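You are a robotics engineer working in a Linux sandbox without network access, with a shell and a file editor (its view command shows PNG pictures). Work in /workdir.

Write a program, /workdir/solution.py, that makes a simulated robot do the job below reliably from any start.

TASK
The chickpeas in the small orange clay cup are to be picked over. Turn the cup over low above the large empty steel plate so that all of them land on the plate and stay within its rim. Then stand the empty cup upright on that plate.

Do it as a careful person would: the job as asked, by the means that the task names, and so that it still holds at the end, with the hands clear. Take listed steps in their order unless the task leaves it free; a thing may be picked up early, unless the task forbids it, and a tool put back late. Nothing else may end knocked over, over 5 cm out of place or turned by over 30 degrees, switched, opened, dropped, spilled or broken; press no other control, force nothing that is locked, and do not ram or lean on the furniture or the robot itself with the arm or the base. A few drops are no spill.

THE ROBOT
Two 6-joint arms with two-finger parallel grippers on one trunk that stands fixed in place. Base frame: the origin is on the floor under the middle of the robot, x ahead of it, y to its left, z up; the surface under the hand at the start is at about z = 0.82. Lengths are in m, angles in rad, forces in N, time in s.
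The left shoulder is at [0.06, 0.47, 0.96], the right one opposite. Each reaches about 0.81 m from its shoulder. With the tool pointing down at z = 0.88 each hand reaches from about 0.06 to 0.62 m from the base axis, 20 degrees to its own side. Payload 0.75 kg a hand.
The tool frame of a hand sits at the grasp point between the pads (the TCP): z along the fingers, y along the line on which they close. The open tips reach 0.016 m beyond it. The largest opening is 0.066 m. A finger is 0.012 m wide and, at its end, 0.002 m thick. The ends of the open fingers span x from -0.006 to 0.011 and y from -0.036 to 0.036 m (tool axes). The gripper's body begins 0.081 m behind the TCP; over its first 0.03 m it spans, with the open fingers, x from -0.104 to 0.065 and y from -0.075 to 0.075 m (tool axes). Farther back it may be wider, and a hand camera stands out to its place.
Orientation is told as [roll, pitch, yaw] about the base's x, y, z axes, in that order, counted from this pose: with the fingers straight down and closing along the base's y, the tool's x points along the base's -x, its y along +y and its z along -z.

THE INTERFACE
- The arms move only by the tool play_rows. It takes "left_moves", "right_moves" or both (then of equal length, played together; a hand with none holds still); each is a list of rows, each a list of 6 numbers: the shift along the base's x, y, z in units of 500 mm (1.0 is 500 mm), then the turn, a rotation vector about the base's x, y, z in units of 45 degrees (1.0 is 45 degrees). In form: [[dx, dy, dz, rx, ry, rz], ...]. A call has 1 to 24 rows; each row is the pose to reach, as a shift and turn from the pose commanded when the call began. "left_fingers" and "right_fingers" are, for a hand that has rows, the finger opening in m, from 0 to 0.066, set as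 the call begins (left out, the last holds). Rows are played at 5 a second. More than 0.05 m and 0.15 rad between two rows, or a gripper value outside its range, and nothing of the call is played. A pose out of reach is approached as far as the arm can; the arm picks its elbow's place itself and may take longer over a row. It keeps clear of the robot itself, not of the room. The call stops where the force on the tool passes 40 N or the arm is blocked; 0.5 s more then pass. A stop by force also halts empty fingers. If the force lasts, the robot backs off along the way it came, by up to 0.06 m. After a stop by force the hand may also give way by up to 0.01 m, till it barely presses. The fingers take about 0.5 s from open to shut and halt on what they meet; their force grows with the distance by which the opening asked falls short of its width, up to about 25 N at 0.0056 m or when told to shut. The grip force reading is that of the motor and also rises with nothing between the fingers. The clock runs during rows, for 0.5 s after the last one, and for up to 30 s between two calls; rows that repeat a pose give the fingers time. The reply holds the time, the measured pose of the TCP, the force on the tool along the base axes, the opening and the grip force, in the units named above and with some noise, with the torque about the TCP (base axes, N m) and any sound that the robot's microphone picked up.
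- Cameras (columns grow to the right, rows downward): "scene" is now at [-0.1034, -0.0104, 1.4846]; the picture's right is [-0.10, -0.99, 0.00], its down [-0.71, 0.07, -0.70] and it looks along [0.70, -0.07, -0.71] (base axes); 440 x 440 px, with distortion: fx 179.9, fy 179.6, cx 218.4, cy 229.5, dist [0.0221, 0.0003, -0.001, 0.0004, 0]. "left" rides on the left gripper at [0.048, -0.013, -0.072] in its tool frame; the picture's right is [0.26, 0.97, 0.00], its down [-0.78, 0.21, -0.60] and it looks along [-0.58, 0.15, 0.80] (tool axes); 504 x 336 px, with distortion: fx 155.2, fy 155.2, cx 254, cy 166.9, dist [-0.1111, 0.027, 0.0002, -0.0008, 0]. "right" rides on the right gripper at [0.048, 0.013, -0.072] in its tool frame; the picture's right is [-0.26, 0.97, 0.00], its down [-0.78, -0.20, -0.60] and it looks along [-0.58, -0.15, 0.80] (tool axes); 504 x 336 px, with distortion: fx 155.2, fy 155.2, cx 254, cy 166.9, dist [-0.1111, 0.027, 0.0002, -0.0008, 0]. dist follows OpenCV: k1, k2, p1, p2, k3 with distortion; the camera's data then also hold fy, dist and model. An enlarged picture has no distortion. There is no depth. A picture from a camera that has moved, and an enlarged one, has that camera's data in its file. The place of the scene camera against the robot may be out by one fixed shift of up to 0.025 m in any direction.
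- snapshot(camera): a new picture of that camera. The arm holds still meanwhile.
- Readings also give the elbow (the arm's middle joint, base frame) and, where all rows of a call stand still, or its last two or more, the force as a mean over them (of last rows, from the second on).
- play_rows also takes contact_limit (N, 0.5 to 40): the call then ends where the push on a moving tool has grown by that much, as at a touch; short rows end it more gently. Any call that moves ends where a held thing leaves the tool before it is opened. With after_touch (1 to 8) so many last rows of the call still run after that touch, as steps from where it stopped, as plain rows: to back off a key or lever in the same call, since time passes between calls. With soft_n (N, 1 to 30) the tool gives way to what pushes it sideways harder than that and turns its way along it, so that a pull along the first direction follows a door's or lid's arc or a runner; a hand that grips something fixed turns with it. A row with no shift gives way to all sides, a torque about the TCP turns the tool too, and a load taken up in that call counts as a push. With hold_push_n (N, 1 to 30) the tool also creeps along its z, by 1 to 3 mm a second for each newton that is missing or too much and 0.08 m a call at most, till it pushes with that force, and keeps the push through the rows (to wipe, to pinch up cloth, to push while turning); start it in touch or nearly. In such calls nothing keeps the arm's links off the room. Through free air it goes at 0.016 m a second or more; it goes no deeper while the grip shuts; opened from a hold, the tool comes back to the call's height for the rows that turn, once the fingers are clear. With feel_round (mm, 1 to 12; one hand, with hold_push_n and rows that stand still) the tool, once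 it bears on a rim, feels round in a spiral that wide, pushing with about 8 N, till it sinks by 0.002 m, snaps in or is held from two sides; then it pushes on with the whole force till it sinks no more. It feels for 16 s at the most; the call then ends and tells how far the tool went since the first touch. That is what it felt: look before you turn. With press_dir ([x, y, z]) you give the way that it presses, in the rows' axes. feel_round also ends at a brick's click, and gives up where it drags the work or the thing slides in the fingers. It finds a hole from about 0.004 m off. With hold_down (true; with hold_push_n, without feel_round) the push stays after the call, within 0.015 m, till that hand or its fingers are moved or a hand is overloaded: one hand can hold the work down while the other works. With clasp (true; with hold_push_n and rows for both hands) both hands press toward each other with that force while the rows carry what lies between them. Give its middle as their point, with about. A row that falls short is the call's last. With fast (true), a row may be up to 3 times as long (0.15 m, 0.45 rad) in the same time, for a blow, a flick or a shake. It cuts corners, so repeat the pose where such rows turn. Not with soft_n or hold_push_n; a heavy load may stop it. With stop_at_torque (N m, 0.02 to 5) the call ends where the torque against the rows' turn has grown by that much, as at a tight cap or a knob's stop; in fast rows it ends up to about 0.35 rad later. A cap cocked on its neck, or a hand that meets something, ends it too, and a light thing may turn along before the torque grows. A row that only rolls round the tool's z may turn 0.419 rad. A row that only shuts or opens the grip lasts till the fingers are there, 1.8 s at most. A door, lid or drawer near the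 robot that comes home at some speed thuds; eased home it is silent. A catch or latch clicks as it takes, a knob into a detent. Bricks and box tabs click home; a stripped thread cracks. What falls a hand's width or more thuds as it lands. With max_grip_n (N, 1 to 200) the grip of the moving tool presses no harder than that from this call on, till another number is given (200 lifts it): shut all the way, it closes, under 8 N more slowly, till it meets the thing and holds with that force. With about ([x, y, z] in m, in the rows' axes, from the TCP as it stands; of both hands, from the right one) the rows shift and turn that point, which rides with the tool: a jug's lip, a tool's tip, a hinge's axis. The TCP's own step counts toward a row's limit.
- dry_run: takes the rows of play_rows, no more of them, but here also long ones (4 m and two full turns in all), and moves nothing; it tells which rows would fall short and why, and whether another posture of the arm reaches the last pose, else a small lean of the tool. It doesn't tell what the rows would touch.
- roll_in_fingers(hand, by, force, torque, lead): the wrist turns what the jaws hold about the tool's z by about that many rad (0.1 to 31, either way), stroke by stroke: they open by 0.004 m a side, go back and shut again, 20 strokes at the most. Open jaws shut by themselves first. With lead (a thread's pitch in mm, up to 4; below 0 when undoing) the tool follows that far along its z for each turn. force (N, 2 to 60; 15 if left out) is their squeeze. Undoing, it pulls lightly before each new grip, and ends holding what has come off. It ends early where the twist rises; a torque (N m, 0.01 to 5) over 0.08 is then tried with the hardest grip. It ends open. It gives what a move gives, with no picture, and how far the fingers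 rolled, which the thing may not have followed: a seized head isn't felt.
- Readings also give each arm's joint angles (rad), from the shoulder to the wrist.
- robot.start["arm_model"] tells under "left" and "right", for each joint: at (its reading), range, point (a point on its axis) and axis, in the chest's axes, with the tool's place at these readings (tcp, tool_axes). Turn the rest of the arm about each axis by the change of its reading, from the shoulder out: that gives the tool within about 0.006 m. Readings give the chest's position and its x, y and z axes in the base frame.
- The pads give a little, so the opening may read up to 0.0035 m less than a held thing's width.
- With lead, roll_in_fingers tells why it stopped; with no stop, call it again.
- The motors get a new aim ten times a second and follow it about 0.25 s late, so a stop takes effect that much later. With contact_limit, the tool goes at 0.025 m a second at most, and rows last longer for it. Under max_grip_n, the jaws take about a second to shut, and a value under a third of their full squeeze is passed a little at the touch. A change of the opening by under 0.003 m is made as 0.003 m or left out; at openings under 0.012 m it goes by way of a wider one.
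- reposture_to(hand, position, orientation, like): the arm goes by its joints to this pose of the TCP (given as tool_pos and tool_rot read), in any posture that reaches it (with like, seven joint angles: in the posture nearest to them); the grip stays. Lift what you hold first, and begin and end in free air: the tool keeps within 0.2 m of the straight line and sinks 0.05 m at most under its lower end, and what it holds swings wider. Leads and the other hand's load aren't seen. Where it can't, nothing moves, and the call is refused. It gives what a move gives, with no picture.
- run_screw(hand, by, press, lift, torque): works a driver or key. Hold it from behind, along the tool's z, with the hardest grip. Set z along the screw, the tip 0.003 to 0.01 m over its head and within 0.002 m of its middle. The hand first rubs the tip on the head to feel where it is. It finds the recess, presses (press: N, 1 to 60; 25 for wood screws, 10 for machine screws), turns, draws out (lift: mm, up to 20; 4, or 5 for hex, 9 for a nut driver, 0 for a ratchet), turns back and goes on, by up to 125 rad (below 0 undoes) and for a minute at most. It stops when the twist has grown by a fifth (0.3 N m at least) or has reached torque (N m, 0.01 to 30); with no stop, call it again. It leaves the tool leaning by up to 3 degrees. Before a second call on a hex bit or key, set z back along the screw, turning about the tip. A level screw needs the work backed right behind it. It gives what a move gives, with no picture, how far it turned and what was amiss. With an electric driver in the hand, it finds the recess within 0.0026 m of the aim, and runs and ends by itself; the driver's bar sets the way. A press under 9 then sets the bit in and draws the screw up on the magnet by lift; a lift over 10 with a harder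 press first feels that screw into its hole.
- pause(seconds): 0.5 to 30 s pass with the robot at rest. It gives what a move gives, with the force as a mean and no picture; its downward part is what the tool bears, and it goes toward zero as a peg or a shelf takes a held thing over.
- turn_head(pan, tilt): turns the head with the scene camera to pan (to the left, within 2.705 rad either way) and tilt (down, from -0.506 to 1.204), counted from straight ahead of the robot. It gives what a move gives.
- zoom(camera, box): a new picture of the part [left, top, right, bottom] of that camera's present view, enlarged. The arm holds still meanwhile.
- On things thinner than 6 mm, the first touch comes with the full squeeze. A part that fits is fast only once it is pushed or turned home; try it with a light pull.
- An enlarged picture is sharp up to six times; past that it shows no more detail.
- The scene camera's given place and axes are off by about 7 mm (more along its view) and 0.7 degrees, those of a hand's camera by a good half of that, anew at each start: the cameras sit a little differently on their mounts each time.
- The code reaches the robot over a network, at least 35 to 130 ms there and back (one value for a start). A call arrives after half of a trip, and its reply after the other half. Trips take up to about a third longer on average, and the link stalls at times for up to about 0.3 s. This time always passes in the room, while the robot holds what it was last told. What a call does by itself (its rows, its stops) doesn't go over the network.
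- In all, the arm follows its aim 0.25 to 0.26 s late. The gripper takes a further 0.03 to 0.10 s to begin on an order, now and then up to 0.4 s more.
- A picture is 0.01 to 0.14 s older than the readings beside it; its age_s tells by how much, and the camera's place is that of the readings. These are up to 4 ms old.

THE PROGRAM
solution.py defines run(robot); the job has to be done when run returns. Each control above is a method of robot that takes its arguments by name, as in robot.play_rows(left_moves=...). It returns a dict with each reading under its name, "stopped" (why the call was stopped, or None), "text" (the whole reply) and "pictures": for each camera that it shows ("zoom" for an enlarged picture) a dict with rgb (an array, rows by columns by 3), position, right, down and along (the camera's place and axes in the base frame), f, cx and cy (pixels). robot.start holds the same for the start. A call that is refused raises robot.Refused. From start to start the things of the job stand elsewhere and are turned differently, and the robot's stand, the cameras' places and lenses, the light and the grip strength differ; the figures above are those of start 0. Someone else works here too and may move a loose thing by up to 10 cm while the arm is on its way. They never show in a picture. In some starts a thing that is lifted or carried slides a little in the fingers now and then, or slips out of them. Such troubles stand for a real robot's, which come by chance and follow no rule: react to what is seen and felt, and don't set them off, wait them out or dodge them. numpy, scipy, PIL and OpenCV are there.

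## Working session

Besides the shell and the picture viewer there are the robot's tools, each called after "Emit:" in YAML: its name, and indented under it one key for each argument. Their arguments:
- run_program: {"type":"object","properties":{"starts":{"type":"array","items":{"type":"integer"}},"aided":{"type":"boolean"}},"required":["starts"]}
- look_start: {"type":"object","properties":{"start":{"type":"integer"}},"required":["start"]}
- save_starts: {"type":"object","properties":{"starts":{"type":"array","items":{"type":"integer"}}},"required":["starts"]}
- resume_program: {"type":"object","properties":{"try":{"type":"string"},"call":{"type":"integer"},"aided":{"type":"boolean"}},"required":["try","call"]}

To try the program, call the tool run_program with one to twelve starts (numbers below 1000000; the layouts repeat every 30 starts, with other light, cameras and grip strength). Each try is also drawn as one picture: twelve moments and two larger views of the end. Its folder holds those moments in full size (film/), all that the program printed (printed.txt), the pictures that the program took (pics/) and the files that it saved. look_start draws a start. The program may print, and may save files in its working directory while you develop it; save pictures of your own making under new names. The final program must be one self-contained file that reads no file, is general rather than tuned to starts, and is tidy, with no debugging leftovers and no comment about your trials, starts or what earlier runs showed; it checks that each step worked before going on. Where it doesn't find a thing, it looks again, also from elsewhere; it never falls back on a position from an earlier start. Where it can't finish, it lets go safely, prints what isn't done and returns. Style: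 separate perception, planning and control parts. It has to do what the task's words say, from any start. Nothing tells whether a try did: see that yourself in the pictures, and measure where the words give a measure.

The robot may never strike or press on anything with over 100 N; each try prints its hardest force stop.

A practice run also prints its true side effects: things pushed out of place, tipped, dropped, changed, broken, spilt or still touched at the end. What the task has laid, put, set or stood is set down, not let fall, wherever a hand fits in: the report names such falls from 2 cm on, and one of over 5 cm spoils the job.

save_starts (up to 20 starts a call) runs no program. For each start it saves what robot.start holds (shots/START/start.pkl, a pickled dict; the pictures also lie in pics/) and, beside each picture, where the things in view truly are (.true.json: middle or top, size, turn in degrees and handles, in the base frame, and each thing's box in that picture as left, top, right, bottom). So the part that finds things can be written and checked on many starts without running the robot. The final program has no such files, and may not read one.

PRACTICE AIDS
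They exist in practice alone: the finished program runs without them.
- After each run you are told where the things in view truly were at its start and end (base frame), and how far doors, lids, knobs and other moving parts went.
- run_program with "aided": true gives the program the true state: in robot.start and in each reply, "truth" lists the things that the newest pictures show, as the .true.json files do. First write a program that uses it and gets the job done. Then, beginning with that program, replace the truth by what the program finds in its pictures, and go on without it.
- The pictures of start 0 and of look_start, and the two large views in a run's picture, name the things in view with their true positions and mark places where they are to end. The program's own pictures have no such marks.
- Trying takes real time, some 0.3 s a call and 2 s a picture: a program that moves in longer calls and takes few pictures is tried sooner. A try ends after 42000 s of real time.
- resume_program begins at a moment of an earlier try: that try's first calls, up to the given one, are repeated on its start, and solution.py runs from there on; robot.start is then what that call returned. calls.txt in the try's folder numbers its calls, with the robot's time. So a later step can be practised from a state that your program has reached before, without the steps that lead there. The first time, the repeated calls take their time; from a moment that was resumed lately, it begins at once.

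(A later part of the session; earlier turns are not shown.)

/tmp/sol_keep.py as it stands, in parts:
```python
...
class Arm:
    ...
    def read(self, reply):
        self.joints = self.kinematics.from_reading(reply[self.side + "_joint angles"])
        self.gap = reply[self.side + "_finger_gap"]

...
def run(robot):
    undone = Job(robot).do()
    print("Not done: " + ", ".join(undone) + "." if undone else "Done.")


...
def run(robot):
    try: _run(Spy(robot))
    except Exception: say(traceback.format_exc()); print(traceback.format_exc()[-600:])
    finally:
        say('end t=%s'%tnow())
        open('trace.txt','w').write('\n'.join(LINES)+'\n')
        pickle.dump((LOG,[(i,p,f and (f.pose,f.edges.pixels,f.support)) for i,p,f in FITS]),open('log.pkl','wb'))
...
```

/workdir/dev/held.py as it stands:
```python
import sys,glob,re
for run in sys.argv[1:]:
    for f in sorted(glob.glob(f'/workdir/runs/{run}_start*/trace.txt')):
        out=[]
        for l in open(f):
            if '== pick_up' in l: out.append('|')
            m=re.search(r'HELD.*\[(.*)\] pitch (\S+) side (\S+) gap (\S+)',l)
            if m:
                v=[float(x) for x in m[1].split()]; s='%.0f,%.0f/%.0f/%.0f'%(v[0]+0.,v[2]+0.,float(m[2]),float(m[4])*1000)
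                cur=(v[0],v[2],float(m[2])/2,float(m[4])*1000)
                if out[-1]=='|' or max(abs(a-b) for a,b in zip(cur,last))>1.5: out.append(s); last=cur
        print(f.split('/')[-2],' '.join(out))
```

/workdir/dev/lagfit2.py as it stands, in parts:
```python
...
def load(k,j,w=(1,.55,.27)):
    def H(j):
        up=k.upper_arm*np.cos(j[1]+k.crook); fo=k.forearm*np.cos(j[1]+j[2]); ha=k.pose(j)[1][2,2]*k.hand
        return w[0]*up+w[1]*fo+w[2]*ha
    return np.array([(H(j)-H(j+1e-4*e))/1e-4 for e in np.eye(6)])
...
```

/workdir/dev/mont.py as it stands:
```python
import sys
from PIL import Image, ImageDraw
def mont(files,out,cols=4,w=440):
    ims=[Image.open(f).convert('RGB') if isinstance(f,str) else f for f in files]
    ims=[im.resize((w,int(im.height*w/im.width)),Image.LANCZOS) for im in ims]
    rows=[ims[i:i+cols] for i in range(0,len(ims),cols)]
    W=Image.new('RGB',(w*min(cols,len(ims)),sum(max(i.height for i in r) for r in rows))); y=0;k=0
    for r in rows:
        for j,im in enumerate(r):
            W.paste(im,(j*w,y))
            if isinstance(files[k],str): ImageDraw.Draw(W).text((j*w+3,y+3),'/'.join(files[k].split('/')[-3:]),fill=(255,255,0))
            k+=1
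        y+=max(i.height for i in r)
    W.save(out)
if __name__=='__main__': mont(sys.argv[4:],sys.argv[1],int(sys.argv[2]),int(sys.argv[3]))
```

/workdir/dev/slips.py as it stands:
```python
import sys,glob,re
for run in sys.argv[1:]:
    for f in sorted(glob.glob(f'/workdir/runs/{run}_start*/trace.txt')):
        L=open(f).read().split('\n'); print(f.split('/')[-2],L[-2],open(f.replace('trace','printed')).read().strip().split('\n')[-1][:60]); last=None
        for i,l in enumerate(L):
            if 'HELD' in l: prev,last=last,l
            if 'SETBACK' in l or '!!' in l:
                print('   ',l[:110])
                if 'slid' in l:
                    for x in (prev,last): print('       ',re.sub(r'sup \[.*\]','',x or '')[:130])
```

Emit:
run_program:
  starts: [60,72,62]
  aided: true

```text
start 60: the program ran to its end; ended at 234 s after 169 calls; force stops 0; side effects: none; picture: runs/028_start60/film.png
truly, at the start (base frame, m): clay cup middle [0.561, -0.253, 0.855], turned -98.0 degrees; thali plate middle [0.408, 0.052, 0.833], turned 87.0 degrees; dough ball middle [0.45, -0.7, 0.839]; lime half middle [0.43, -0.87, 0.83], turned 180.0 degrees; thali plate middle [0.45, -0.67, 0.833], turned -180.0 degrees; dough ball middle [0.45, -0.64, 0.839]; lime half middle [0.43, -0.925, 0.83], turned 180.0 degrees; lime half middle [0.43, -0.98, 0.83], turned 180.0 degrees; hand mill crank middle [0.64, 0.216, 0.898], turned to -0.0 degrees (shut 0.0, open 360.0); lime press ram middle [0.68, -0.91, 1.072], slid to -0.0 (shut 0.0, open 0.064)
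truly, at the end (base frame, m): clay cup middle [0.456, 0.05, 0.859], turned -47.0 degrees; thali plate middle [0.408, 0.052, 0.833], turned 87.0 degrees; puri press lid middle [0.551, -0.39, 0.857], turned to -0.0 degrees (shut 0.0, open 105.0); dough ball middle [0.45, -0.64, 0.839]; thali plate middle [0.45, -0.67, 0.833], turned -180.0 degrees; dough ball middle [0.45, -0.7, 0.839]
truly, parts that move: hand mill crank turns from 0 (shut) to 360 (open) degrees: -0 at the start, -0 to -0 on the way, -0 at the end; lime press ram slides from 0 (shut) to 64 (open) mm: -0 at the start, -0 to -0 on the way, -0 at the end; puri press lid turns from 0 (shut) to 105 (open) degrees: -0 at the start, -0 to -0 on the way, -0 at the end; churn paddle turns from 0 (shut) to 360 (open) degrees: -0 at the start, -0 to -0 on the way, -0 at the end; churn crank turns from 0 (shut) to 360 (open) degrees: -0 at the start, -0 to -0 on the way, -0 at the end; churn head slides from 0 (shut) to 140 (open) mm: -0 at the start, -0 to -0 on the way, -0 at the end; utensil drawer slides from 0 (shut) to 336 (open) mm: 0 at the start, 0 to 0 on the way, 0 at the end; masala drawer slides from 0 (shut) to 336 (open) mm: 0 at the start, 0 to 0 on the way, 0 at the end
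Done.

start 72: the program ran to its end; ended at 297 s after 279 calls; force stops 0; side effects: clay cup tipped; picture: runs/028_start72/film.png
truly, at the start (base frame, m): clay cup middle [0.466, -0.072, 0.855], turned -42.0 degrees; thali plate middle [0.484, 0.164, 0.833], turned 178.0 degrees
truly, at the end (base frame, m): clay cup middle [0.488, 0.184, 0.852], turned -80.0 degrees; thali plate middle [0.485, 0.164, 0.833], turned 178.0 degrees; dough ball middle [0.5, -0.54, 0.839]; thali plate middle [0.5, -0.57, 0.833], turned -180.0 degrees; dough ball middle [0.5, -0.6, 0.839]; puri press lid middle [0.601, -0.29, 0.857], turned to -0.0 degrees (shut 0.0, open 105.0)
truly, parts that move: puri press lid turns from 0 (shut) to 105 (open) degrees: -0 at the start, -0 to -0 on the way, -0 at the end; hand mill crank turns from 0 (shut) to 360 (open) degrees: -0 at the start, -0 to -0 on the way, -0 at the end; churn paddle turns from 0 (shut) to 360 (open) degrees: -0 at the start, -0 to -0 on the way, -0 at the end; churn head slides from 0 (shut) to 140 (open) mm: -0 at the start, -0 to -0 on the way, -0 at the end; churn crank turns from 0 (shut) to 360 (open) degrees: -0 at the start, -0 to -0 on the way, -0 at the end; masala drawer slides from 0 (shut) to 336 (open) mm: 0 at the start, 0 to 0 on the way, 0 at the end; utensil drawer slides from 0 (shut) to 336 (open) mm: 0 at the start, 0 to 0 on the way, 0 at the end
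Setback: the hand camera does not see the cup
Setback: the hand camera does not see the cup
Setback: the hand camera does not see the cup
Setback: the hand camera does not see the cup
Setback: the hand camera does not see the cup
Setback: the hand camera does not see the cup
Setback: the hand camera does not see the cup
Setback: the hand camera does not see the cup
Setback: the hand camera does not see the cup
Not done: pouring all the chickpeas onto the plate, standing the empty cup on the plate.

start 62: the program ran to its end; ended at 104 s after 88 calls; force stops 0; side effects: none; picture: runs/028_start62/film.png
truly, at the start (base frame, m): clay cup middle [0.415, -0.17, 0.855], turned -135.0 degrees; thali plate middle [0.499, 0.066, 0.833], turned 3.0 degrees; puri press lid middle [0.601, -0.39, 0.857], turned to -0.0 degrees (shut 0.0, open 105.0)
truly, at the end (base frame, m): clay cup middle [0.543, 0.031, 0.859], turned -119.0 degrees; thali plate middle [0.499, 0.066, 0.833], turned 2.0 degrees; dough ball middle [0.5, -0.64, 0.839]; puri press lid middle [0.601, -0.39, 0.857], turned to -0.0 degrees (shut 0.0, open 105.0); thali plate middle [0.5, -0.67, 0.833], turned -180.0 degrees; dough ball middle [0.5, -0.7, 0.839]; stove right knob middle [0.142, 0.769, 0.875], turned to -0.0 degrees (shut 0.0, open 150.0)
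truly, parts that move: puri press lid turns from 0 (shut) to 105 (open) degrees: -0 at the start, -0 to -0 on the way, -0 at the end; stove right knob turns from 0 (shut) to 150 (open) degrees: -0 at the start, -0 to -0 on the way, -0 at the end; churn paddle turns from 0 (shut) to 360 (open) degrees: -0 at the start, -0 to -0 on the way, -0 at the end; churn crank turns from 0 (shut) to 360 (open) degrees: -0 at the start, -0 to -0 on the way, -0 at the end; churn head slides from 0 (shut) to 140 (open) mm: -0 at the start, -0 to -0 on the way, -0 at the end; hand mill crank turns from 0 (shut) to 360 (open) degrees: -0 at the start, -0 to -0 on the way, -0 at the end; utensil drawer slides from 0 (shut) to 336 (open) mm: 0 at the start, 0 to 0 on the way, 0 at the end; masala drawer slides from 0 (shut) to 336 (open) mm: 0 at the start, 0 to 0 on the way, 0 at the end
Setback: the hand cannot look into the cup
Done.
```

```bash
cd /workdir && python dev/slips.py 028; python dev/held.py 028; grep -h "INSIDE\|tilt 1[0-9][0-9]" runs/028_*/trace.txt | sed 's/sup \[.*\]//'; python - <<'EOF'
import re,glob,subprocess
a=[]
for f in sorted(glob.glob('/workdir/runs/028_*/trace.txt')):
    s=re.search(r'start(\d+)',f)[1]; idx=re.findall(r'\[(\d+)\] INSIDE',open(f).read())
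    if idx: a.append(s+':'+','.join(f'{int(i)-1},{i}' for i in idx))
subprocess.run(['python','dev/lk.py','028','4','390']+a)
EOF
```

```text
028_start60 [169] end t=231.6 Done.
028_start62 [88] end t=102.3 Done.
    [80] SETBACK the hand cannot look into the cup
028_start72 [279] end t=297.0 Not done: pouring all the chickpeas onto the plate, standing
    [106] SETBACK the hand camera does not see the cup
    [129] SETBACK the hand camera does not see the cup
    [149] SETBACK the hand camera does not see the cup
    [171] SETBACK the hand camera does not see the cup
    [192] SETBACK the hand camera does not see the cup
    [212] SETBACK the hand camera does not see the cup
    [233] SETBACK the hand camera does not see the cup
    [253] SETBACK the hand camera does not see the cup
    [278] SETBACK the hand camera does not see the cup
028_start60 | -1,1/42/52 | -2,0/43/57
028_start62 | 2,1/40/56
028_start72 | -0,1/42/53 -1,4/43/52 -1,10/48/50 -2,14/51/49 | | | | | | | | |
[49]   HELD t=63.3 mid(f,l,up) [-1.2  0.4  1. ] pitch 41.7 side -0.1 gap 0.0524  tilt 116 1.3s
[84] INSIDE
[127]   HELD t=171.9 mid(f,l,up) [-2.1  0.1  0.2] pitch 40.4 side 0.9 gap 0.0566  tilt 117 1.2s
[160] INSIDE
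[51]   HELD t=56.7 mid(f,l,up) [ 1.6 -0.1  1.4] pitch 40.6 side -1.1 gap 0.0561  tilt 117 1.1s
[47]   HELD t=54.4 mid(f,l,up) [-0.9 -0.2  3.5] pitch 43.4 side 0.3 gap 0.052  tilt 107 1.3s
[83] INSIDE
```

View /workdir/pics/a.png

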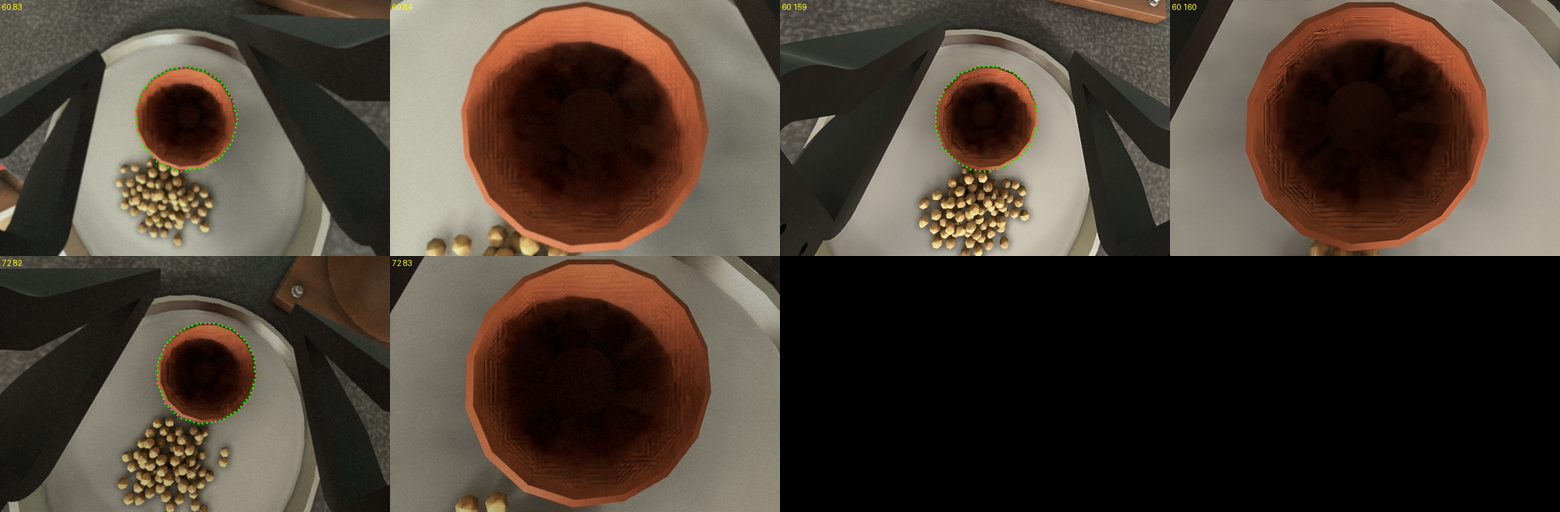

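```bash
cd /workdir && awk '/INSIDE/{f=1} f' runs/028_start72/trace.txt | head -42 | cut -c1-190; grep "HELD" runs/028_start72/trace.txt | sed 's/sup \[.*\]//'; python dev/lk.py 028 4 390 72:78,82,88,96,99,100,102,103,104,105,106,110; grep -A1 "plan_stand\|look_inside" runs/028_start62/trace.txt | cut -c1-200
```

```text
[83] INSIDE
[84]   move t=111.8 left [ 483.  177. 1025.] err(f,l,z) [ 3.4 -3.2 -2.7] ang [0.4 0.  0.1] bend 1.22 str 0.813 gap 0.066 F [4.3, -5.2, -5.2] lag2 [11.   0.5]
[84] == free_hand t=111.8
[84] == survey t=111.8
[88]     fit ('0.93', array([488.7, 184.7, 850.6]), 'tilt 0.0') 0.6s
[89]     fit ('0.92', array([491.7, 185. , 846.1]), 'tilt 0.0') 0.1s
[89]     fit ('0.99', array([546.7, 204.9, 822.9]), 'tilt 0.5') 0.6s
[90]     fit ('0.90', array([549.1, 205. , 819.5]), 'tilt 1.5') 0.1s
[92] == attempt t=114.9
[92]  plan_start -1.0 None 0.0s
[92]  plan_start 1.0 ('0.02', array([516.7, 185. , 894. ])) 0.4s
[92] == look_at_plate t=114.9
[93]   move t=120.5 left [ 417.  233. 1036.] err(f,l,z) [ 1.3 -0.9 -0.5] ang [-0.3 -0.  -0.1] bend 1.29 str 0.781 gap 0.066 F [-13.4, 9.4, -4.6] lag2 [0.  2.2]
[94]   mount [-5.3  5.   0.2]
[95]     fit ('0.92', array([491.8, 185.3, 846. ]), 'tilt 0.0') 0.2s
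[96]     fit ('0.92', array([491.7, 185. , 846. ]), 'tilt 0.0') 0.1s
[97]     fit ('0.93', array([491.7, 185. , 846.6]), 'tilt 0.3') 0.2s
[97]   offsets [ 0.   0.2  0.2  6.4  0.2 -0.9] misfit 0.47
[97] == pick_up t=120.5
[98]   move t=123.2 left [ 434.  268. 1005.] err(f,l,z) [-0.   0.2  0.9] ang [ 0.3 -0.  -0.2] bend 0.98 str 0.701 gap 0.066 F [14.7, -8.6, 2.8] lag2 [0.5 2.2]
[99]   mount [-5.4  5.   0.3]
[100]     fit ('0.96', array([544.5, 202.6, 823.6]), 'tilt 2.7') 0.1s
[100]   offsets [ 0.   0.2  0.1  6.4  0.2 -0.9] misfit 0.54
[100]  plan_grasp 1.0 [0.02, 0.1] 0.1s
[101]   move t=126.6 left [473. 196. 948.] err(f,l,z) [ 1.1 -0.2  2.7] ang [-0.4 -0.3 -0.3] bend 0.74 str 0.668 gap 0.066 F [-8.3, 11.4, 1.1] lag2 [ 0.5 -4.4]
[102]   mount [-5.4  5.   0.4]
[103]     fit ('0.97', array([543.3, 205.9, 823.6]), 'tilt 1.4') 0.2s
[103]   offsets [-0.   0.3  0.1  6.5  0.2 -1.1] misfit 0.81
[104]   move t=129.7 left [492. 200. 860.] err(f,l,z) [ 0.1 -1.  -3.4] ang [-0.1  0.3  0.1] bend 0.65 str 0.663 gap 0.066 F [-10.7, 8.5, 5.3] lag2 [9.6 4.8]
[105]     fit None 0.3s
[106]     fit None 0.6s
[106] SETBACK the hand camera does not see the cup
[106] == free_hand t=129.7
[107]   move t=132.8 left [446. 196. 872.] err(f,l,z) [-1.3  1.2  2.9] ang [ 0.1 -0.4 -0.3] bend 0.71 str 0.617 gap 0.066 F [10.9, -11.4, -8.4] lag2 [-1.2  4.8]
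[108]   move t=134.6 left [421. 194. 946.] err(f,l,z) [-1.9  1.5 -3.4] ang [0.2 0.4 0.1] bend 0.83 str 0.624 gap 0.066 F [1.4, 0.4, -9.1] lag2 [0.5 6.5]
[108] == survey t=134.6
[112]     fit ('1.00', array([487.8, 185.5, 850.2]), 'tilt 0.0') 0.8s
[113]     fit ('1.00', array([490.8, 185.6, 846.2]), 'tilt 0.0') 0.1s
[113]     fit ('0.65', array([490.5, 205.6, 821.4]), 'tilt 4.2') 0.6s
[114]     fit ('0.57', array([485.6, 205.4, 824.2]), 'tilt 6.2') 0.2s
[116] == attempt t=137.7
[116]  plan_start -1.0 None 0.0s
[30]   HELD t=27.4 mid(f,l,up) [-0.3 -0.6  0.7] pitch 41.9 side 1.2 gap 0.0528  tilt 2 1.4s
[32]   HELD t=30.8 mid(f,l,up) [-0.4 -0.6  0.8] pitch 42.3 side 1.3 gap 0.0528  tilt 0 1.2s
[36]   HELD t=34.9 mid(f,l,up) [-0.3 -0.6  0.7] pitch 42.3 side 0.7 gap 0.0528  tilt 0 1.0s
[38]   HELD t=37.8 mid(f,l,up) [-0.  -0.6  0.8] pitch 42.8 side 0.9 gap 0.0528  tilt 1 1.0s
[40]   HELD t=40.7 mid(f,l,up) [-0.2 -0.4  0.9] pitch 43.2 side 1.1 gap 0.0528  tilt 0 1.1s
[47]   HELD t=54.4 mid(f,l,up) [-0.9 -0.2  3.5] pitch 43.4 side 0.3 gap 0.052  tilt 107 1.3s
[51]   HELD t=65.7 mid(f,l,up) [-0.7  0.1  9.5] pitch 48.3 side -0.1 gap 0.0502  tilt 5 1.1s
[53]   HELD t=68.5 mid(f,l,up) [-1.7  0.2 13.9] pitch 50.9 side 0.0 gap 0.0492  tilt 6 1.1s
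[55]   HELD t=71.3 mid(f,l,up) [-1.7  0.2 13.8] pitch 50.5 side -0.6 gap 0.0492  tilt 4 1.1s
[57]   HELD t=74.2 mid(f,l,up) [-1.5  0.3 13.9] pitch 49.9 side -0.4 gap 0.0492  tilt 1 1.2s
[62]   HELD t=78.2 mid(f,l,up) [-1.3  0.4 14. ] pitch 49.3 side -0.2 gap 0.0492  tilt 1 1.5s
[64]   HELD t=81.8 mid(f,l,up) [-1.1  0.5 14.2] pitch 48.8 side 0.4 gap 0.0492  tilt 1 1.5s
[69]   HELD t=86.4 mid(f,l,up) [-1.6  0.2 14.1] pitch 51.2 side -1.4 gap 0.0492  tilt 3 1.6s
[72]   HELD t=91.1 mid(f,l,up) [-1.7  0.3 13.8] pitch 50.5 side -1.4 gap 0.0492  tilt 0 1.2s
[62]  plan_stand 1413 ('4.04', array([ 50., -30., -22.]), '0.40', 'room 16') 1.3s
[62] == carry t=74.4
--
[80] == look_inside t=99.1
[80]  plan_look_inside -1.0 None 0.0s
[80] SETBACK the hand cannot look into the cup
```

View /workdir/pics/a.png

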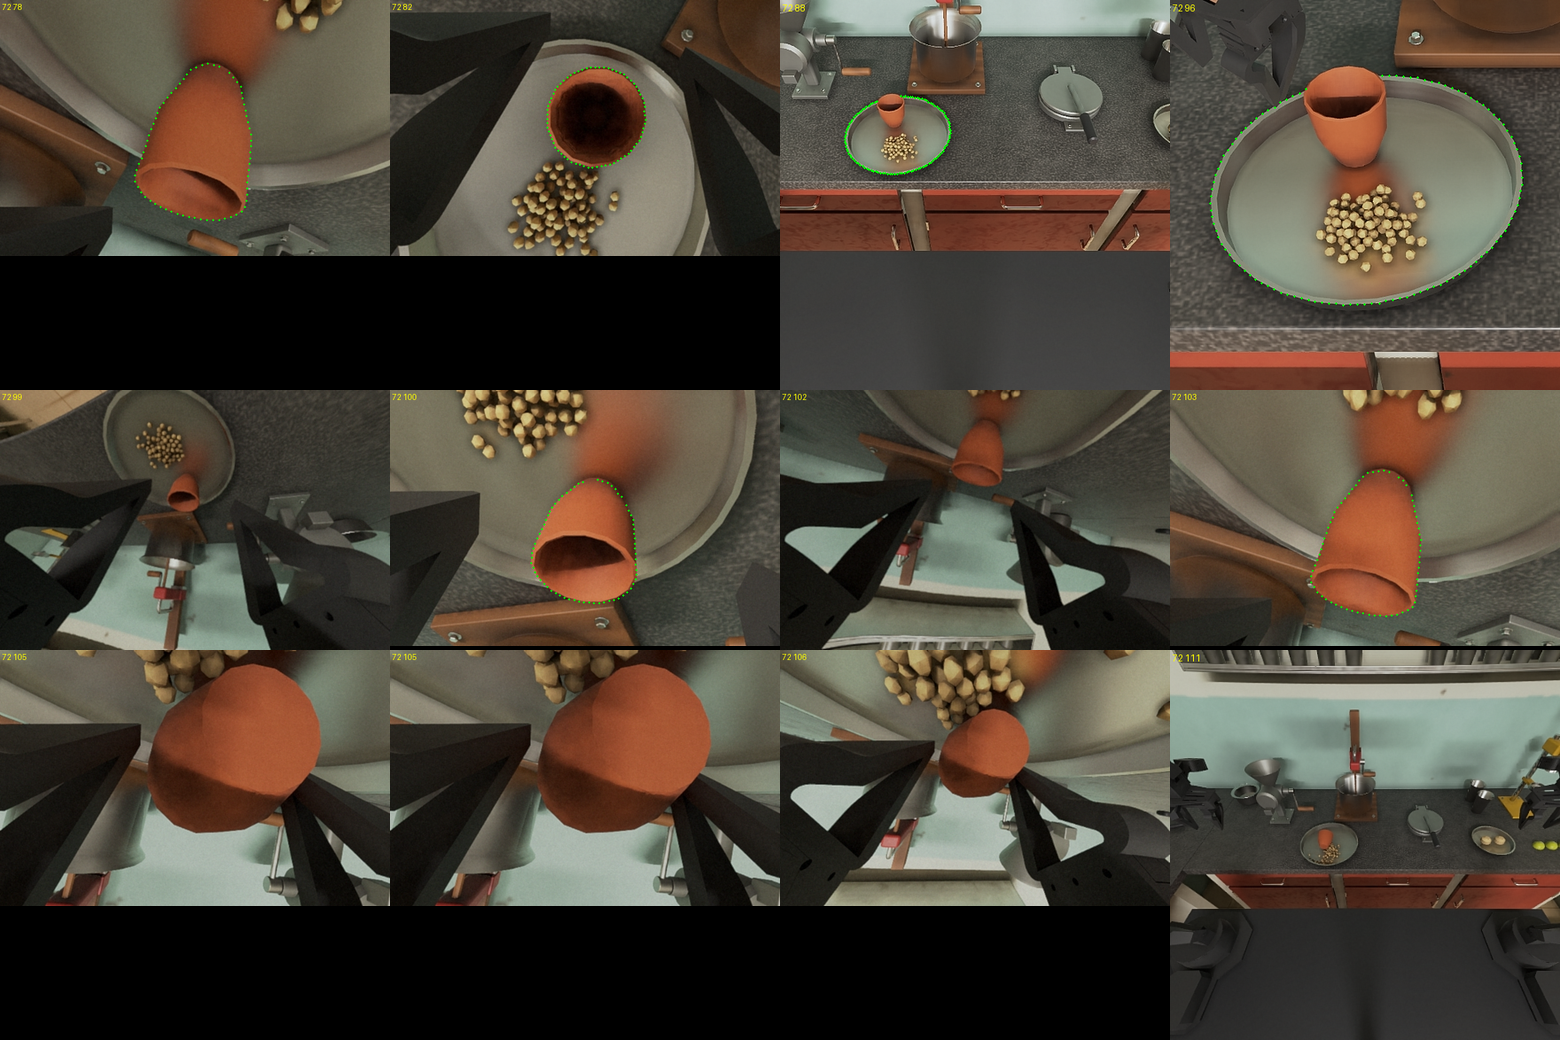

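```bash
cd /workdir && python - <<'EOF'
import pickle
LOG,F=pickle.load(open('runs/028_start72/log.pkl','rb'))
last=None
for i,(n,k,r) in enumerate(LOG[:130]):
    for t in r.get('truth') or []:
        if 'cup' in t['name'] and 'clay' in t['name']:
            c=(t.get('centre'),t.get('tilt'),t.get('yaw'))
            if c!=last and i>70: print(i,n,r.get('t'),c)
            last=c
for i in (101,104): print(LOG[i][2]['text'][:900]); print(LOG[i][1])
EOF
ls runs/028_start72/film | head -20
```

```text
71 play_rows 91.1 ([0.535, 0.183, 0.864], 2, 0.0)
73 play_rows 94.0 ([0.535, 0.183, 0.859], 0, 1.0)
104 play_rows 129.7 ([0.488, 0.184, 0.852], 85, -80.0)
t: 126.6
left_tool_pos: [0.4637, 0.1952, 0.9397]
left_tool_rot: [-0.087, -0.803, 0.206]
left_wrist_force: [-8.3, 11.4, 1.1]
left_moment: [-0.29, 0.07, -0.13]
left_finger_gap: 0.066
left_grasp_force: 0.1
left_joint angles: [0.834, 0.251, 0.0, 1.873, -1.011, 0.744, 1.686]
left_elbow: [0.149, 0.3721, 1.2362]
right_tool_pos: [0.2902, -0.4501, 1.1267]
right_tool_rot: [-0.002, -0.108, -0.002]
right_wrist_force: [0.2, 0.3, -0.9]
right_moment: [-0.02, 0.01, 0.01]
right_finger_gap: 0.066
right_grasp_force: 0.1
right_joint angles: [0.096, -0.466, 0.0, 1.801, -0.012, 1.7, 0.096]
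right_elbow: [-0.0211, -0.4782, 1.255]
left joints allow a turn about the tool's z of: [4.712, -1.396]
chest position: [-0.0, -0.0001, 0.96]
chest axes: [[1.0, 0.0, 0.0], [0.0, 1.0, 0.0], [0.0, 0.0, 1.0]]
head pan, tilt: [-0.002, 0.88]
{'left_moves': [[0.009096698370524958, -0.021883180115420175, -0.04573177087664648, 0.010851020013781982, -0.029775289911422455, 0.09647373393236446], [0.017987301615666085, -0.03631372283507245, -0.06326404494566007, 0.0023355715990703977, -0.0972396801689184, 0.201693307708544], [0.026785200364679906, -0.050462005334895366, -0.08106505767938943, -0.005199684591585797, -0.16495828014764968, 0.30630601080742825], [0.035500159327671255, -0.06436421890743949, -0.09907503025849773, -0.011681910098773883, -0.2330072164005355, 0.41035490299404054], [0.044197913673056366, -0.07803420742582573, -0.1171819323851988, -0.017079892379493294, -0.3016737133788057, 0.5140285301750258], [0.06083303107074656, -0.09815902866814402, -0.12129686169294551, -0.03922286799356648, -0.3843139794230123, 0.6218742025662286], [0.06967352128907356, -0.11202118984972598, -0.13925435262090247, -0.04467958789022802, -0.45462730781005534, 0.7259823845799448], [0.07859433100829061, -0.12606654748884866, -0.15684537563569023, -0.05048758095768654, -0.5263285581769622, 0.8295442555780275], [0.07859433100829061, -0.12606654748884866, -0.15684537563569023, -0.050487580957686636, -0.5263285581769623, 0.8295442555780274]]}
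t: 129.7
left_tool_pos: [0.4845, 0.2025, 0.8535]
left_tool_rot: [-0.065, -0.806, 0.214]
left_wrist_force: [-10.7, 8.5, 5.3]
left_moment: [0.15, -0.03, 0.25]
left_finger_gap: 0.066
left_grasp_force: 0.0
left_joint angles: [0.794, 0.463, 0.0, 1.887, -1.258, 0.649, 1.983]
left_elbow: [0.1909, 0.3372, 1.2019]
right_tool_pos: [0.2902, -0.4501, 1.1267]
right_tool_rot: [-0.002, -0.108, -0.002]
right_wrist_force: [0.6, -0.8, -0.8]
right_moment: [-0.01, -0.01, -0.01]
right_finger_gap: 0.066
right_grasp_force: 0.1
right_joint angles: [0.096, -0.468, 0.0, 1.801, -0.012, 1.7, 0.096]
right_elbow: [-0.0211, -0.4782, 1.255]
left joints allow a turn about the tool's z of: [5.061, -1.047]
chest position: [-0.0, -0.0001, 0.96]
chest axes: [[1.0, 0.0, 0.0], [0.0, 1.0, 0.0], [0.0, 0.0, 1.0]]
head pan, tilt: [-0.002, 0.88]
{'left_moves': [[0.00400259492305044, 0.016201000447130798, -0.043130856752723545, 0.01289244056081237, 0.018071792776399646, 0.007459374026425489], [0.01030934395302574, 0.019240841129715358, -0.07104786766719995, 0.016816635514395162, 0.0177786131209428, 0.012975802474741378], [0.016627420869152143, 0.02225311571041133, -0.09893720022127672, 0.020845073092003723, 0.017431298057511188, 0.018298800742771893], [0.022956184163640092, 0.02523020869942766, -0.12680200827223986, 0.02495852039918612, 0.017041781461704687, 0.02341714326872171], [0.029294894522083892, 0.028164381199593858, -0.15464596950328202, 0.029136068700718297, 0.016622864037047692, 0.0283205660729571], [0.0463328125262239, 0.020261847731347926, -0.1691557716176546, 0.013279690677216247, -0.0031982725847646883, 0.03312843505530133], [0.0463328125262239, 0.020261847731347926, -0.1691557716176546, 0.013279690677216238, -0.0031982725847646376, 0.03312843505530134]]}
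00_0s.png
01_24s.png
02_51s.png
03_71s.png
04_95s.png
05_121s.png
06_146s.png
07_175s.png
08_195s.png
09_229s.png
10_269s.png
11_297s.png
```

```bash
cd /workdir && cat > solution.py <<'EOF'
import numpy as np
from scipy.spatial.transform import Rotation as R
def cup(r):
    for t in r.get('truth') or []:
        if 'clay cup' in str(t.get('name')): return t['centre'],t['tilt']
rows=np.array([[0.0040, 0.0162, -0.04313, 0.01289, 0.01807, 0.00746], [0.01031, 0.01924, -0.07105, 0.01682, 0.01778, 0.01298], [0.01663, 0.02225, -0.09894, 0.02085, 0.01743, 0.0183], [0.02296, 0.02523, -0.1268, 0.02496, 0.01704, 0.02342], [0.02929, 0.02816, -0.15465, 0.02914, 0.01662, 0.02832], [0.04633, 0.02026, -0.16916, 0.01328, -0.0032, 0.03313]])
def run(robot):
    last=np.zeros(6)
    for row in rows:
        r=robot.play_rows(left_moves=[(row-last).tolist()]); last=row
        print(r['t'],r['left_tool_pos'],r['left_wrist_force'],cup(robot.snapshot(camera='left')))
EOF
```

```text
(no output)
```

Emit:
resume_program:
  try: "028_start72"
  call: 103
  aided: true

```text
start 72: the program ran to its end; ended at 133 s after 12 calls; force stops 0; side effects: clay cup tipped; clay cup is still touched; picture: runs/029_start72/film.png
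truly, at the start (base frame, m): clay cup middle [0.466, -0.072, 0.855], turned -42.0 degrees; thali plate middle [0.484, 0.164, 0.833], turned 178.0 degrees
truly, at the end (base frame, m): clay cup middle [0.487, 0.201, 0.853], turned 33.0 degrees; thali plate middle [0.485, 0.164, 0.833], turned 178.0 degrees; hand mill crank middle [0.69, 0.316, 0.898], turned to -0.0 degrees (shut 0.0, open 360.0); churn paddle middle [0.75, 0.05, 0.889], turned to -0.0 degrees (shut 0.0, open 360.0); churn pot middle [0.75, 0.05, 0.906], turned 180.0 degrees; masala drawer middle [0.543, 0.43, 0.679], slid to 0.0 (shut 0.0, open 0.336); dough ball middle [0.5, -0.54, 0.839]; utensil drawer middle [0.543, -0.15, 0.679], slid to 0.0 (shut 0.0, open 0.336); churn crank middle [0.78, -0.004, 1.022], turned to -0.0 degrees (shut 0.0, open 360.0); thali plate middle [0.5, -0.57, 0.833], turned -180.0 degrees; dough ball middle [0.5, -0.6, 0.839]; churn head middle [0.802, 0.05, 1.066], slid to -0.0 (shut 0.0, open 0.14); puri press lid middle [0.601, -0.29, 0.857], turned to -0.0 degrees (shut 0.0, open 105.0)
truly, parts that move: puri press lid turns from 0 (shut) to 105 (open) degrees: -0 at the start, -0 to -0 on the way, -0 at the end; hand mill crank turns from 0 (shut) to 360 (open) degrees: -0 at the start, -0 to -0 on the way, -0 at the end; churn paddle turns from 0 (shut) to 360 (open) degrees: -0 at the start, -0 to -0 on the way, -0 at the end; churn head slides from 0 (shut) to 140 (open) mm: -0 at the start, -0 to -0 on the way, -0 at the end; churn crank turns from 0 (shut) to 360 (open) degrees: -0 at the start, -0 to -0 on the way, -0 at the end; masala drawer slides from 0 (shut) to 336 (open) mm: 0 at the start, 0 to 0 on the way, 0 at the end; utensil drawer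 slides from 0 (shut) to 336 (open) mm: 0 at the start, 0 to 0 on the way, 0 at the end
128.0 [0.4671, 0.1983, 0.9225] [1.2, -2.3, 6.0] ([0.501, 0.192, 0.859], 0)
129.1 [0.4699, 0.2001, 0.9067] [-0.7, -1.6, 5.3] ([0.481, 0.199, 0.859], 0)
130.0 [0.473, 0.2015, 0.8945] [1.1, -4.0, 6.1] ([0.481, 0.199, 0.859], 0)
130.9 [0.476, 0.2035, 0.8802] [-2.2, 0.1, 4.5] ([0.484, 0.2, 0.863], 23)
131.8 [0.4795, 0.2049, 0.8672] [0.9, -2.5, 5.6] ([0.475, 0.214, 0.86], 49)
132.7 [0.4844, 0.204, 0.8531] [-10.9, 9.3, 5.2] ([0.487, 0.201, 0.853], 69)
```

```bash
cd /workdir
python dev/held.py 019 020 024
```

```text
019_start30 | -2,-0/41/53
019_start37 | -1,-0/41/56 0,-1/42/55 | -1,-0/41/52 4,-28/109/54 4,-28/112/54 | -2,0/40/53 -1,3/42/51 -1,4/46/50
019_start49 | -3,0/40/55
020_start31 | -2,-1/41/54 5,-36/67/56 3,-35/66/56 | -2,-1/42/55 -0,-1/40/55 0,-1/43/52
020_start32 | -1,-0/42/56
020_start33 | -2,1/41/53 | -1,-1/41/55 1,-1/42/53 -1,0/43/51
020_start34 | -1,0/41/51 -2,4/46/50 -0,6/57/49
020_start35 | -2,0/42/53
020_start36 | -1,-0/41/55
020_start38 | -1,-0/40/56
020_start39 | 0,-2/41/55 | -2,-0/41/54
020_start40 | -1,-1/48/50 -2,2/45/50 -5,7/41/50 | -2,0/40/55
020_start41 | -1,0/41/52 | -0,-1/40/56
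020_start42 | -1,-1/42/52
020_start43 | -2,-0/41/54 -1,-40/51/57 | -1,1/40/51 1,-36/91/53 2,-35/96/53 1,-39/89/52 -0,-41/83/52 -4,-44/74/51 -5,-46/71/51
024_start12 | -1,-1/41/54 2,-33/74/56
024_start18 | -1,1/41/56 -3,-18/40/58 | -0,-0/41/57 -2,0/43/55
024_start19 | -1,-0/40/56 | -1,0/41/57 -2,-18/43/58 | -1,-1/40/56 -3,-1/42/55 -3,0/44/53
024_start31 | -2,-0/40/54 -3,0/42/53 -2,4/48/52 -4,8/52/51 -8,9/56/50
024_start37 | -1,1/40/56 | -1,2/40/52 -2,6/43/52
024_start43 | -2,0/40/54 -3,3/45/52
```

```bash
cd /workdir && python - <<'EOF'
import re,glob,numpy as np
for f in sorted(glob.glob('runs/02[0458]_*/trace.txt')):
    seq=[];on=False
    for l in open(f):
        if '== pick_up' in l: on=True; seq=[]
        if on and ('HELD' in l or 'SETBACK' in l):
            on=False; print(f.split('/')[1],' '.join('%.1f'%np.linalg.norm((b-a)[:2]) for a,b in zip(seq,seq[1:])),'| z',' '.join('%.0f'%(a[2]-820) for a in seq))
        m=re.search(r"fit \('\S+', array\(\[(.*)\]\)",l)
        if on and m: seq.append(np.array([float(x) for x in m[1].split(',')]))
EOF
```

```text
020_start31 9.1 6.0 1.3 0.8 1.0 | z -1 2 1 1 -0 0
020_start31 0.7 2.1 0.6 0.5 0.6 0.5 | z 2 -1 1 0 0 0 -0
020_start32 7.5 5.5 0.7 0.3 0.3 | z -2 8 0 -1 -0 -0
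020_start33 1.6 0.3 0.6 0.8 5.0 | z 2 -1 1 -0 0 -2
020_start33 9.1 4.1 0.8 0.4 0.9 | z 0 1 0 -1 -0 -1
020_start34 6.4 4.2 1.0 0.7 1.0 | z 3 -2 -0 0 0 -0
020_start35 0.5 1.1 0.4 0.4 1.1 | z -2 -2 -0 1 1 0
020_start36 5.2 8.5 2.8 0.5 0.3 | z 4 -5 2 -0 0 -0
020_start38 4.8 1.6 0.9 1.0 1.1 | z 3 2 1 -2 -2 -2
020_start39 3.4 3.7 0.5 0.2 0.2 0.6 1.1 | z -0 2 -0 -0 -0 -0 -1 -2
020_start39 3.9 0.8 0.2 2.6 0.8 | z 0 1 -1 0 -1 -1
020_start40 10.6 6.2 1.0 0.7 11.1 1.5 | z 4 1 -0 0 0 -6 -7
020_start40 3.1 3.6 0.9 0.4 4.4 | z 1 -4 1 -0 0 -3
020_start41 9.6 3.0 2.8 0.4 0.7 | z 4 -0 1 -1 -0 0
020_start41 4.2 1.4 0.3 0.5 0.6 | z 0 -2 -1 -0 0 -0
020_start42 7.5 3.4 1.3 1.0 0.8 | z 3 0 1 -0 -0 -1
020_start43 12.5 6.6 2.2 0.2 3.5 | z 4 2 -0 -0 -0 -3
020_start43 0.4 1.3 1.4 0.2 2.8 | z 3 -0 -0 0 0 -2
024_start12 5.8 1.9 1.1 1.6 1.8 | z 4 1 -1 -0 -1 -1
024_start18 14.5 9.8 1.7 0.5 0.3 | z 2 -8 -1 0 0 0
024_start18 1.3 3.3 1.6 0.5 1.2 | z -0 -2 -1 -1 -0 -0
024_start19 4.6 4.8 1.3 0.3 0.9 | z 2 -3 1 0 0 1
024_start19 0.7 1.3 1.1 0.7 0.2 | z -1 -0 -2 0 0 0
024_start19 0.5 1.3 0.8 0.4 4.8 4.8 0.9 | z 1 -0 0 -0 -1 4 -0 -1
024_start31 8.6 8.0 0.3 0.1 5.2 | z -1 3 0 -0 -0 -3
024_start37 11.3 11.0 0.6 0.6 0.9 0.9 | z 2 -14 0 -1 -0 -0 -0
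024_start37 6.2 3.3 0.6 1.4 0.2 5.8 | z 1 -2 1 -0 -1 0 -5
024_start43 11.7 5.2 0.9 1.5 6.3 | z 4 2 1 -1 -1 -4
025_start12 4.3 3.7 1.1 0.3 0.6 | z 4 -1 1 -1 -1 0
025_start18 15.0 8.7 0.5 1.2 0.8 | z 4 -7 1 1 0 0
025_start18 3.1 5.6 2.2 0.6 4.9 6.4 1.1 | z -1 -4 0 0 0 -4 1 -0
025_start19 3.2 4.0 1.1 0.4 0.4 | z 1 -4 0 -0 -0 0
025_start19 0.5 1.3 0.5 0.6 0.9 | z -0 -1 -0 -1 -1 -0
025_start31 8.7 5.7 1.3 0.7 0.7 0.9 | z -0 2 0 -0 -1 -1 -0
025_start37 10.7 5.5 1.5 0.5 0.4 0.0 0.8 | z 5 -4 1 1 0 0 1 -0
025_start37 5.9 3.4 1.3 0.9 0.5 0.9 | z -0 -0 1 1 0 1 1
025_start43 12.1 5.8 2.9 0.4 7.5 8.0 0.4 | z 4 2 0 -0 0 -4 -0 -0
028_start60 10.1 2.5 3.0 1.0 1.3 | z 2 0 -2 -2 -0 -1
028_start60 8.6 6.1 2.4 0.2 0.6 | z 1 7 5 3 3 4
028_start62 7.2 4.6 1.7 0.3 0.6 0.4 0.9 | z 2 -3 0 -0 -0 1 0 0
028_start72 7.0 2.3 1.0 0.7 0.6 | z 3 -0 -1 0 -0 0
028_start72 3.5 | z 4 4
028_start72 32.2 | z -20 -3
028_start72  | z -17
028_start72 9.3 | z -5 -13
028_start72 28.3 | z -15 -1
028_start72  | z -18
028_start72 18.1 | z -8 -2
028_start72  | z -27
028_start72  | z -7
```

```bash
cd /workdir && sed -n '/== pick_up/,/HELD/p' runs/025_start43/trace.txt | tail -14 | cut -c1-150; sed -n '/== pick_up/,/HELD/p' runs/020_start40/trace.txt | head -24 | tail -9 | cut -c1-150;  python dev/lk.py 025 3 520 43:26,28,30,32 18:70,72
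```

```text
[21]   move t=20.1 right [ 406. -208.  854.] err(f,l,z) [-1.4  0.6 -1.4] ang [-0.3  0.3  0.4] bend 0.64 str 0.539 gap 0.066 F [-9.1, -7.5, 4.3] lag2 [
[22]     fit ('0.99', array([ 462.9, -208.8,  820.1]), 'tilt 1.0') 0.1s
[22]   offsets [-0.  -0.3  0.3  4.   1.4 -3.1] misfit 0.52
[23]   move t=22.3 right [ 439. -206.  853.] err(f,l,z) [-0.7  1.7  1.1] ang [ 0.6  0.2 -0.3] bend 0.59 str 0.575 gap 0.066 F [-8.5, -7.6, 4.5] lag2 [
[24]     fit ('0.99', array([ 463.7, -206. ,  819.8]), 'tilt 1.5') 0.1s
[25]   move t=23.8 right [ 457. -208.  848.] err(f,l,z) [-0.5 -1.3 -0.5] ang [ 0.1 -0.2 -0. ] bend 0.57 str 0.592 gap 0.066 F [-9.7, -7.2, 4.2] lag2 [
[26]     fit ('1.00', array([ 464. , -206.2,  820.1]), 'tilt 1.4') 0.1s
[27]   move t=25.4 right [ 473. -206.  848.] err(f,l,z) [0.6 0.1 0.7] ang [ 0.1 -0.2 -0. ] bend 0.56 str 0.611 gap 0.066 F [-9.3, -8.1, 3.2] lag2 [-0.
[28]     fit ('0.54', array([ 471.4, -207.3,  815.8]), 'tilt 5.9') 0.2s
[29]   move t=26.7 right [ 475. -207.  843.] err(f,l,z) [ 0.3  0.6 -0. ] ang [-0.7 -0.   0.5] bend 0.55 str 0.613 gap 0.066 F [-8.4, -6.4, 5.3] lag2 [
[30]     fit ('0.99', array([ 463.4, -206.6,  819.9]), 'tilt 0.6') 0.2s
[31]   move t=27.9 right [ 471. -207.  849.] err(f,l,z) [ 0.2 -0.8  2. ] ang [ 0.6  0.1 -0.6] bend 0.55 str 0.609 gap 0.066 F [10.1, 8.8, -9.4] lag2 [
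[32]     fit ('0.94', array([ 463.6, -206.2,  819.8]), 'tilt 0.6') 0.2s
[34]   HELD t=29.7 mid(f,l,up) [-1.7  1.  -1.3] pitch 44.1 side -0.4 gap 0.0545 sup [0.88, 0.9, 0.89, 0.53, 0.51, 0.88] tilt 4 1.1s
[25]   move t=26.4 right [537. -60. 850.] err(f,l,z) [ 0.4 -1.2  0.1] ang [ 0.2 -0.1  0.2] bend 0.76 str 0.862 gap 0.0659 F [-13.9, -14.4, 4.4] lag2 [
[26]     fit ('0.96', array([538.3, -58. , 820.3]), 'tilt 1.1') 0.1s
[27]   move t=28.1 right [557. -60. 848.] err(f,l,z) [ 0.9 -2.5  0.2] ang [-0.5  0.2 -0.4] bend 0.78 str 0.886 gap 0.0659 F [-14.6, -17.2, 3.6] lag2 [
[28]     fit ('0.61', array([549. , -61. , 813.9]), 'tilt 7.3') 0.3s
[29]   move t=29.6 right [562. -59. 841.] err(f,l,z) [0.4 1.1 0.3] ang [-0.1  0.1 -0.5] bend 0.77 str 0.892 gap 0.0659 F [-13.4, -16.1, 4.6] lag2 [5.2
[30]     fit ('0.64', array([550.3, -61.8, 812.9]), 'tilt 9.1') 0.2s
[32]   HELD t=31.5 mid(f,l,up) [-0.6 -1.2 -1. ] pitch 48.5 side 1.8 gap 0.05 sup [0.74, 0.69, 0.76, 0.6, None, 0.76] tilt 9 1.9s
[60] == pick_up t=67.7
[61]   move t=71.0 left [ 343.   50. 1009.] err(f,l,z) [ 1.4 -2.4  1.8] ang [0.1 0.  0.1] bend 1.07 str 0.819 gap 0.0659 F [-8.8, 15.6, -5.5] lag2 [ 5
```

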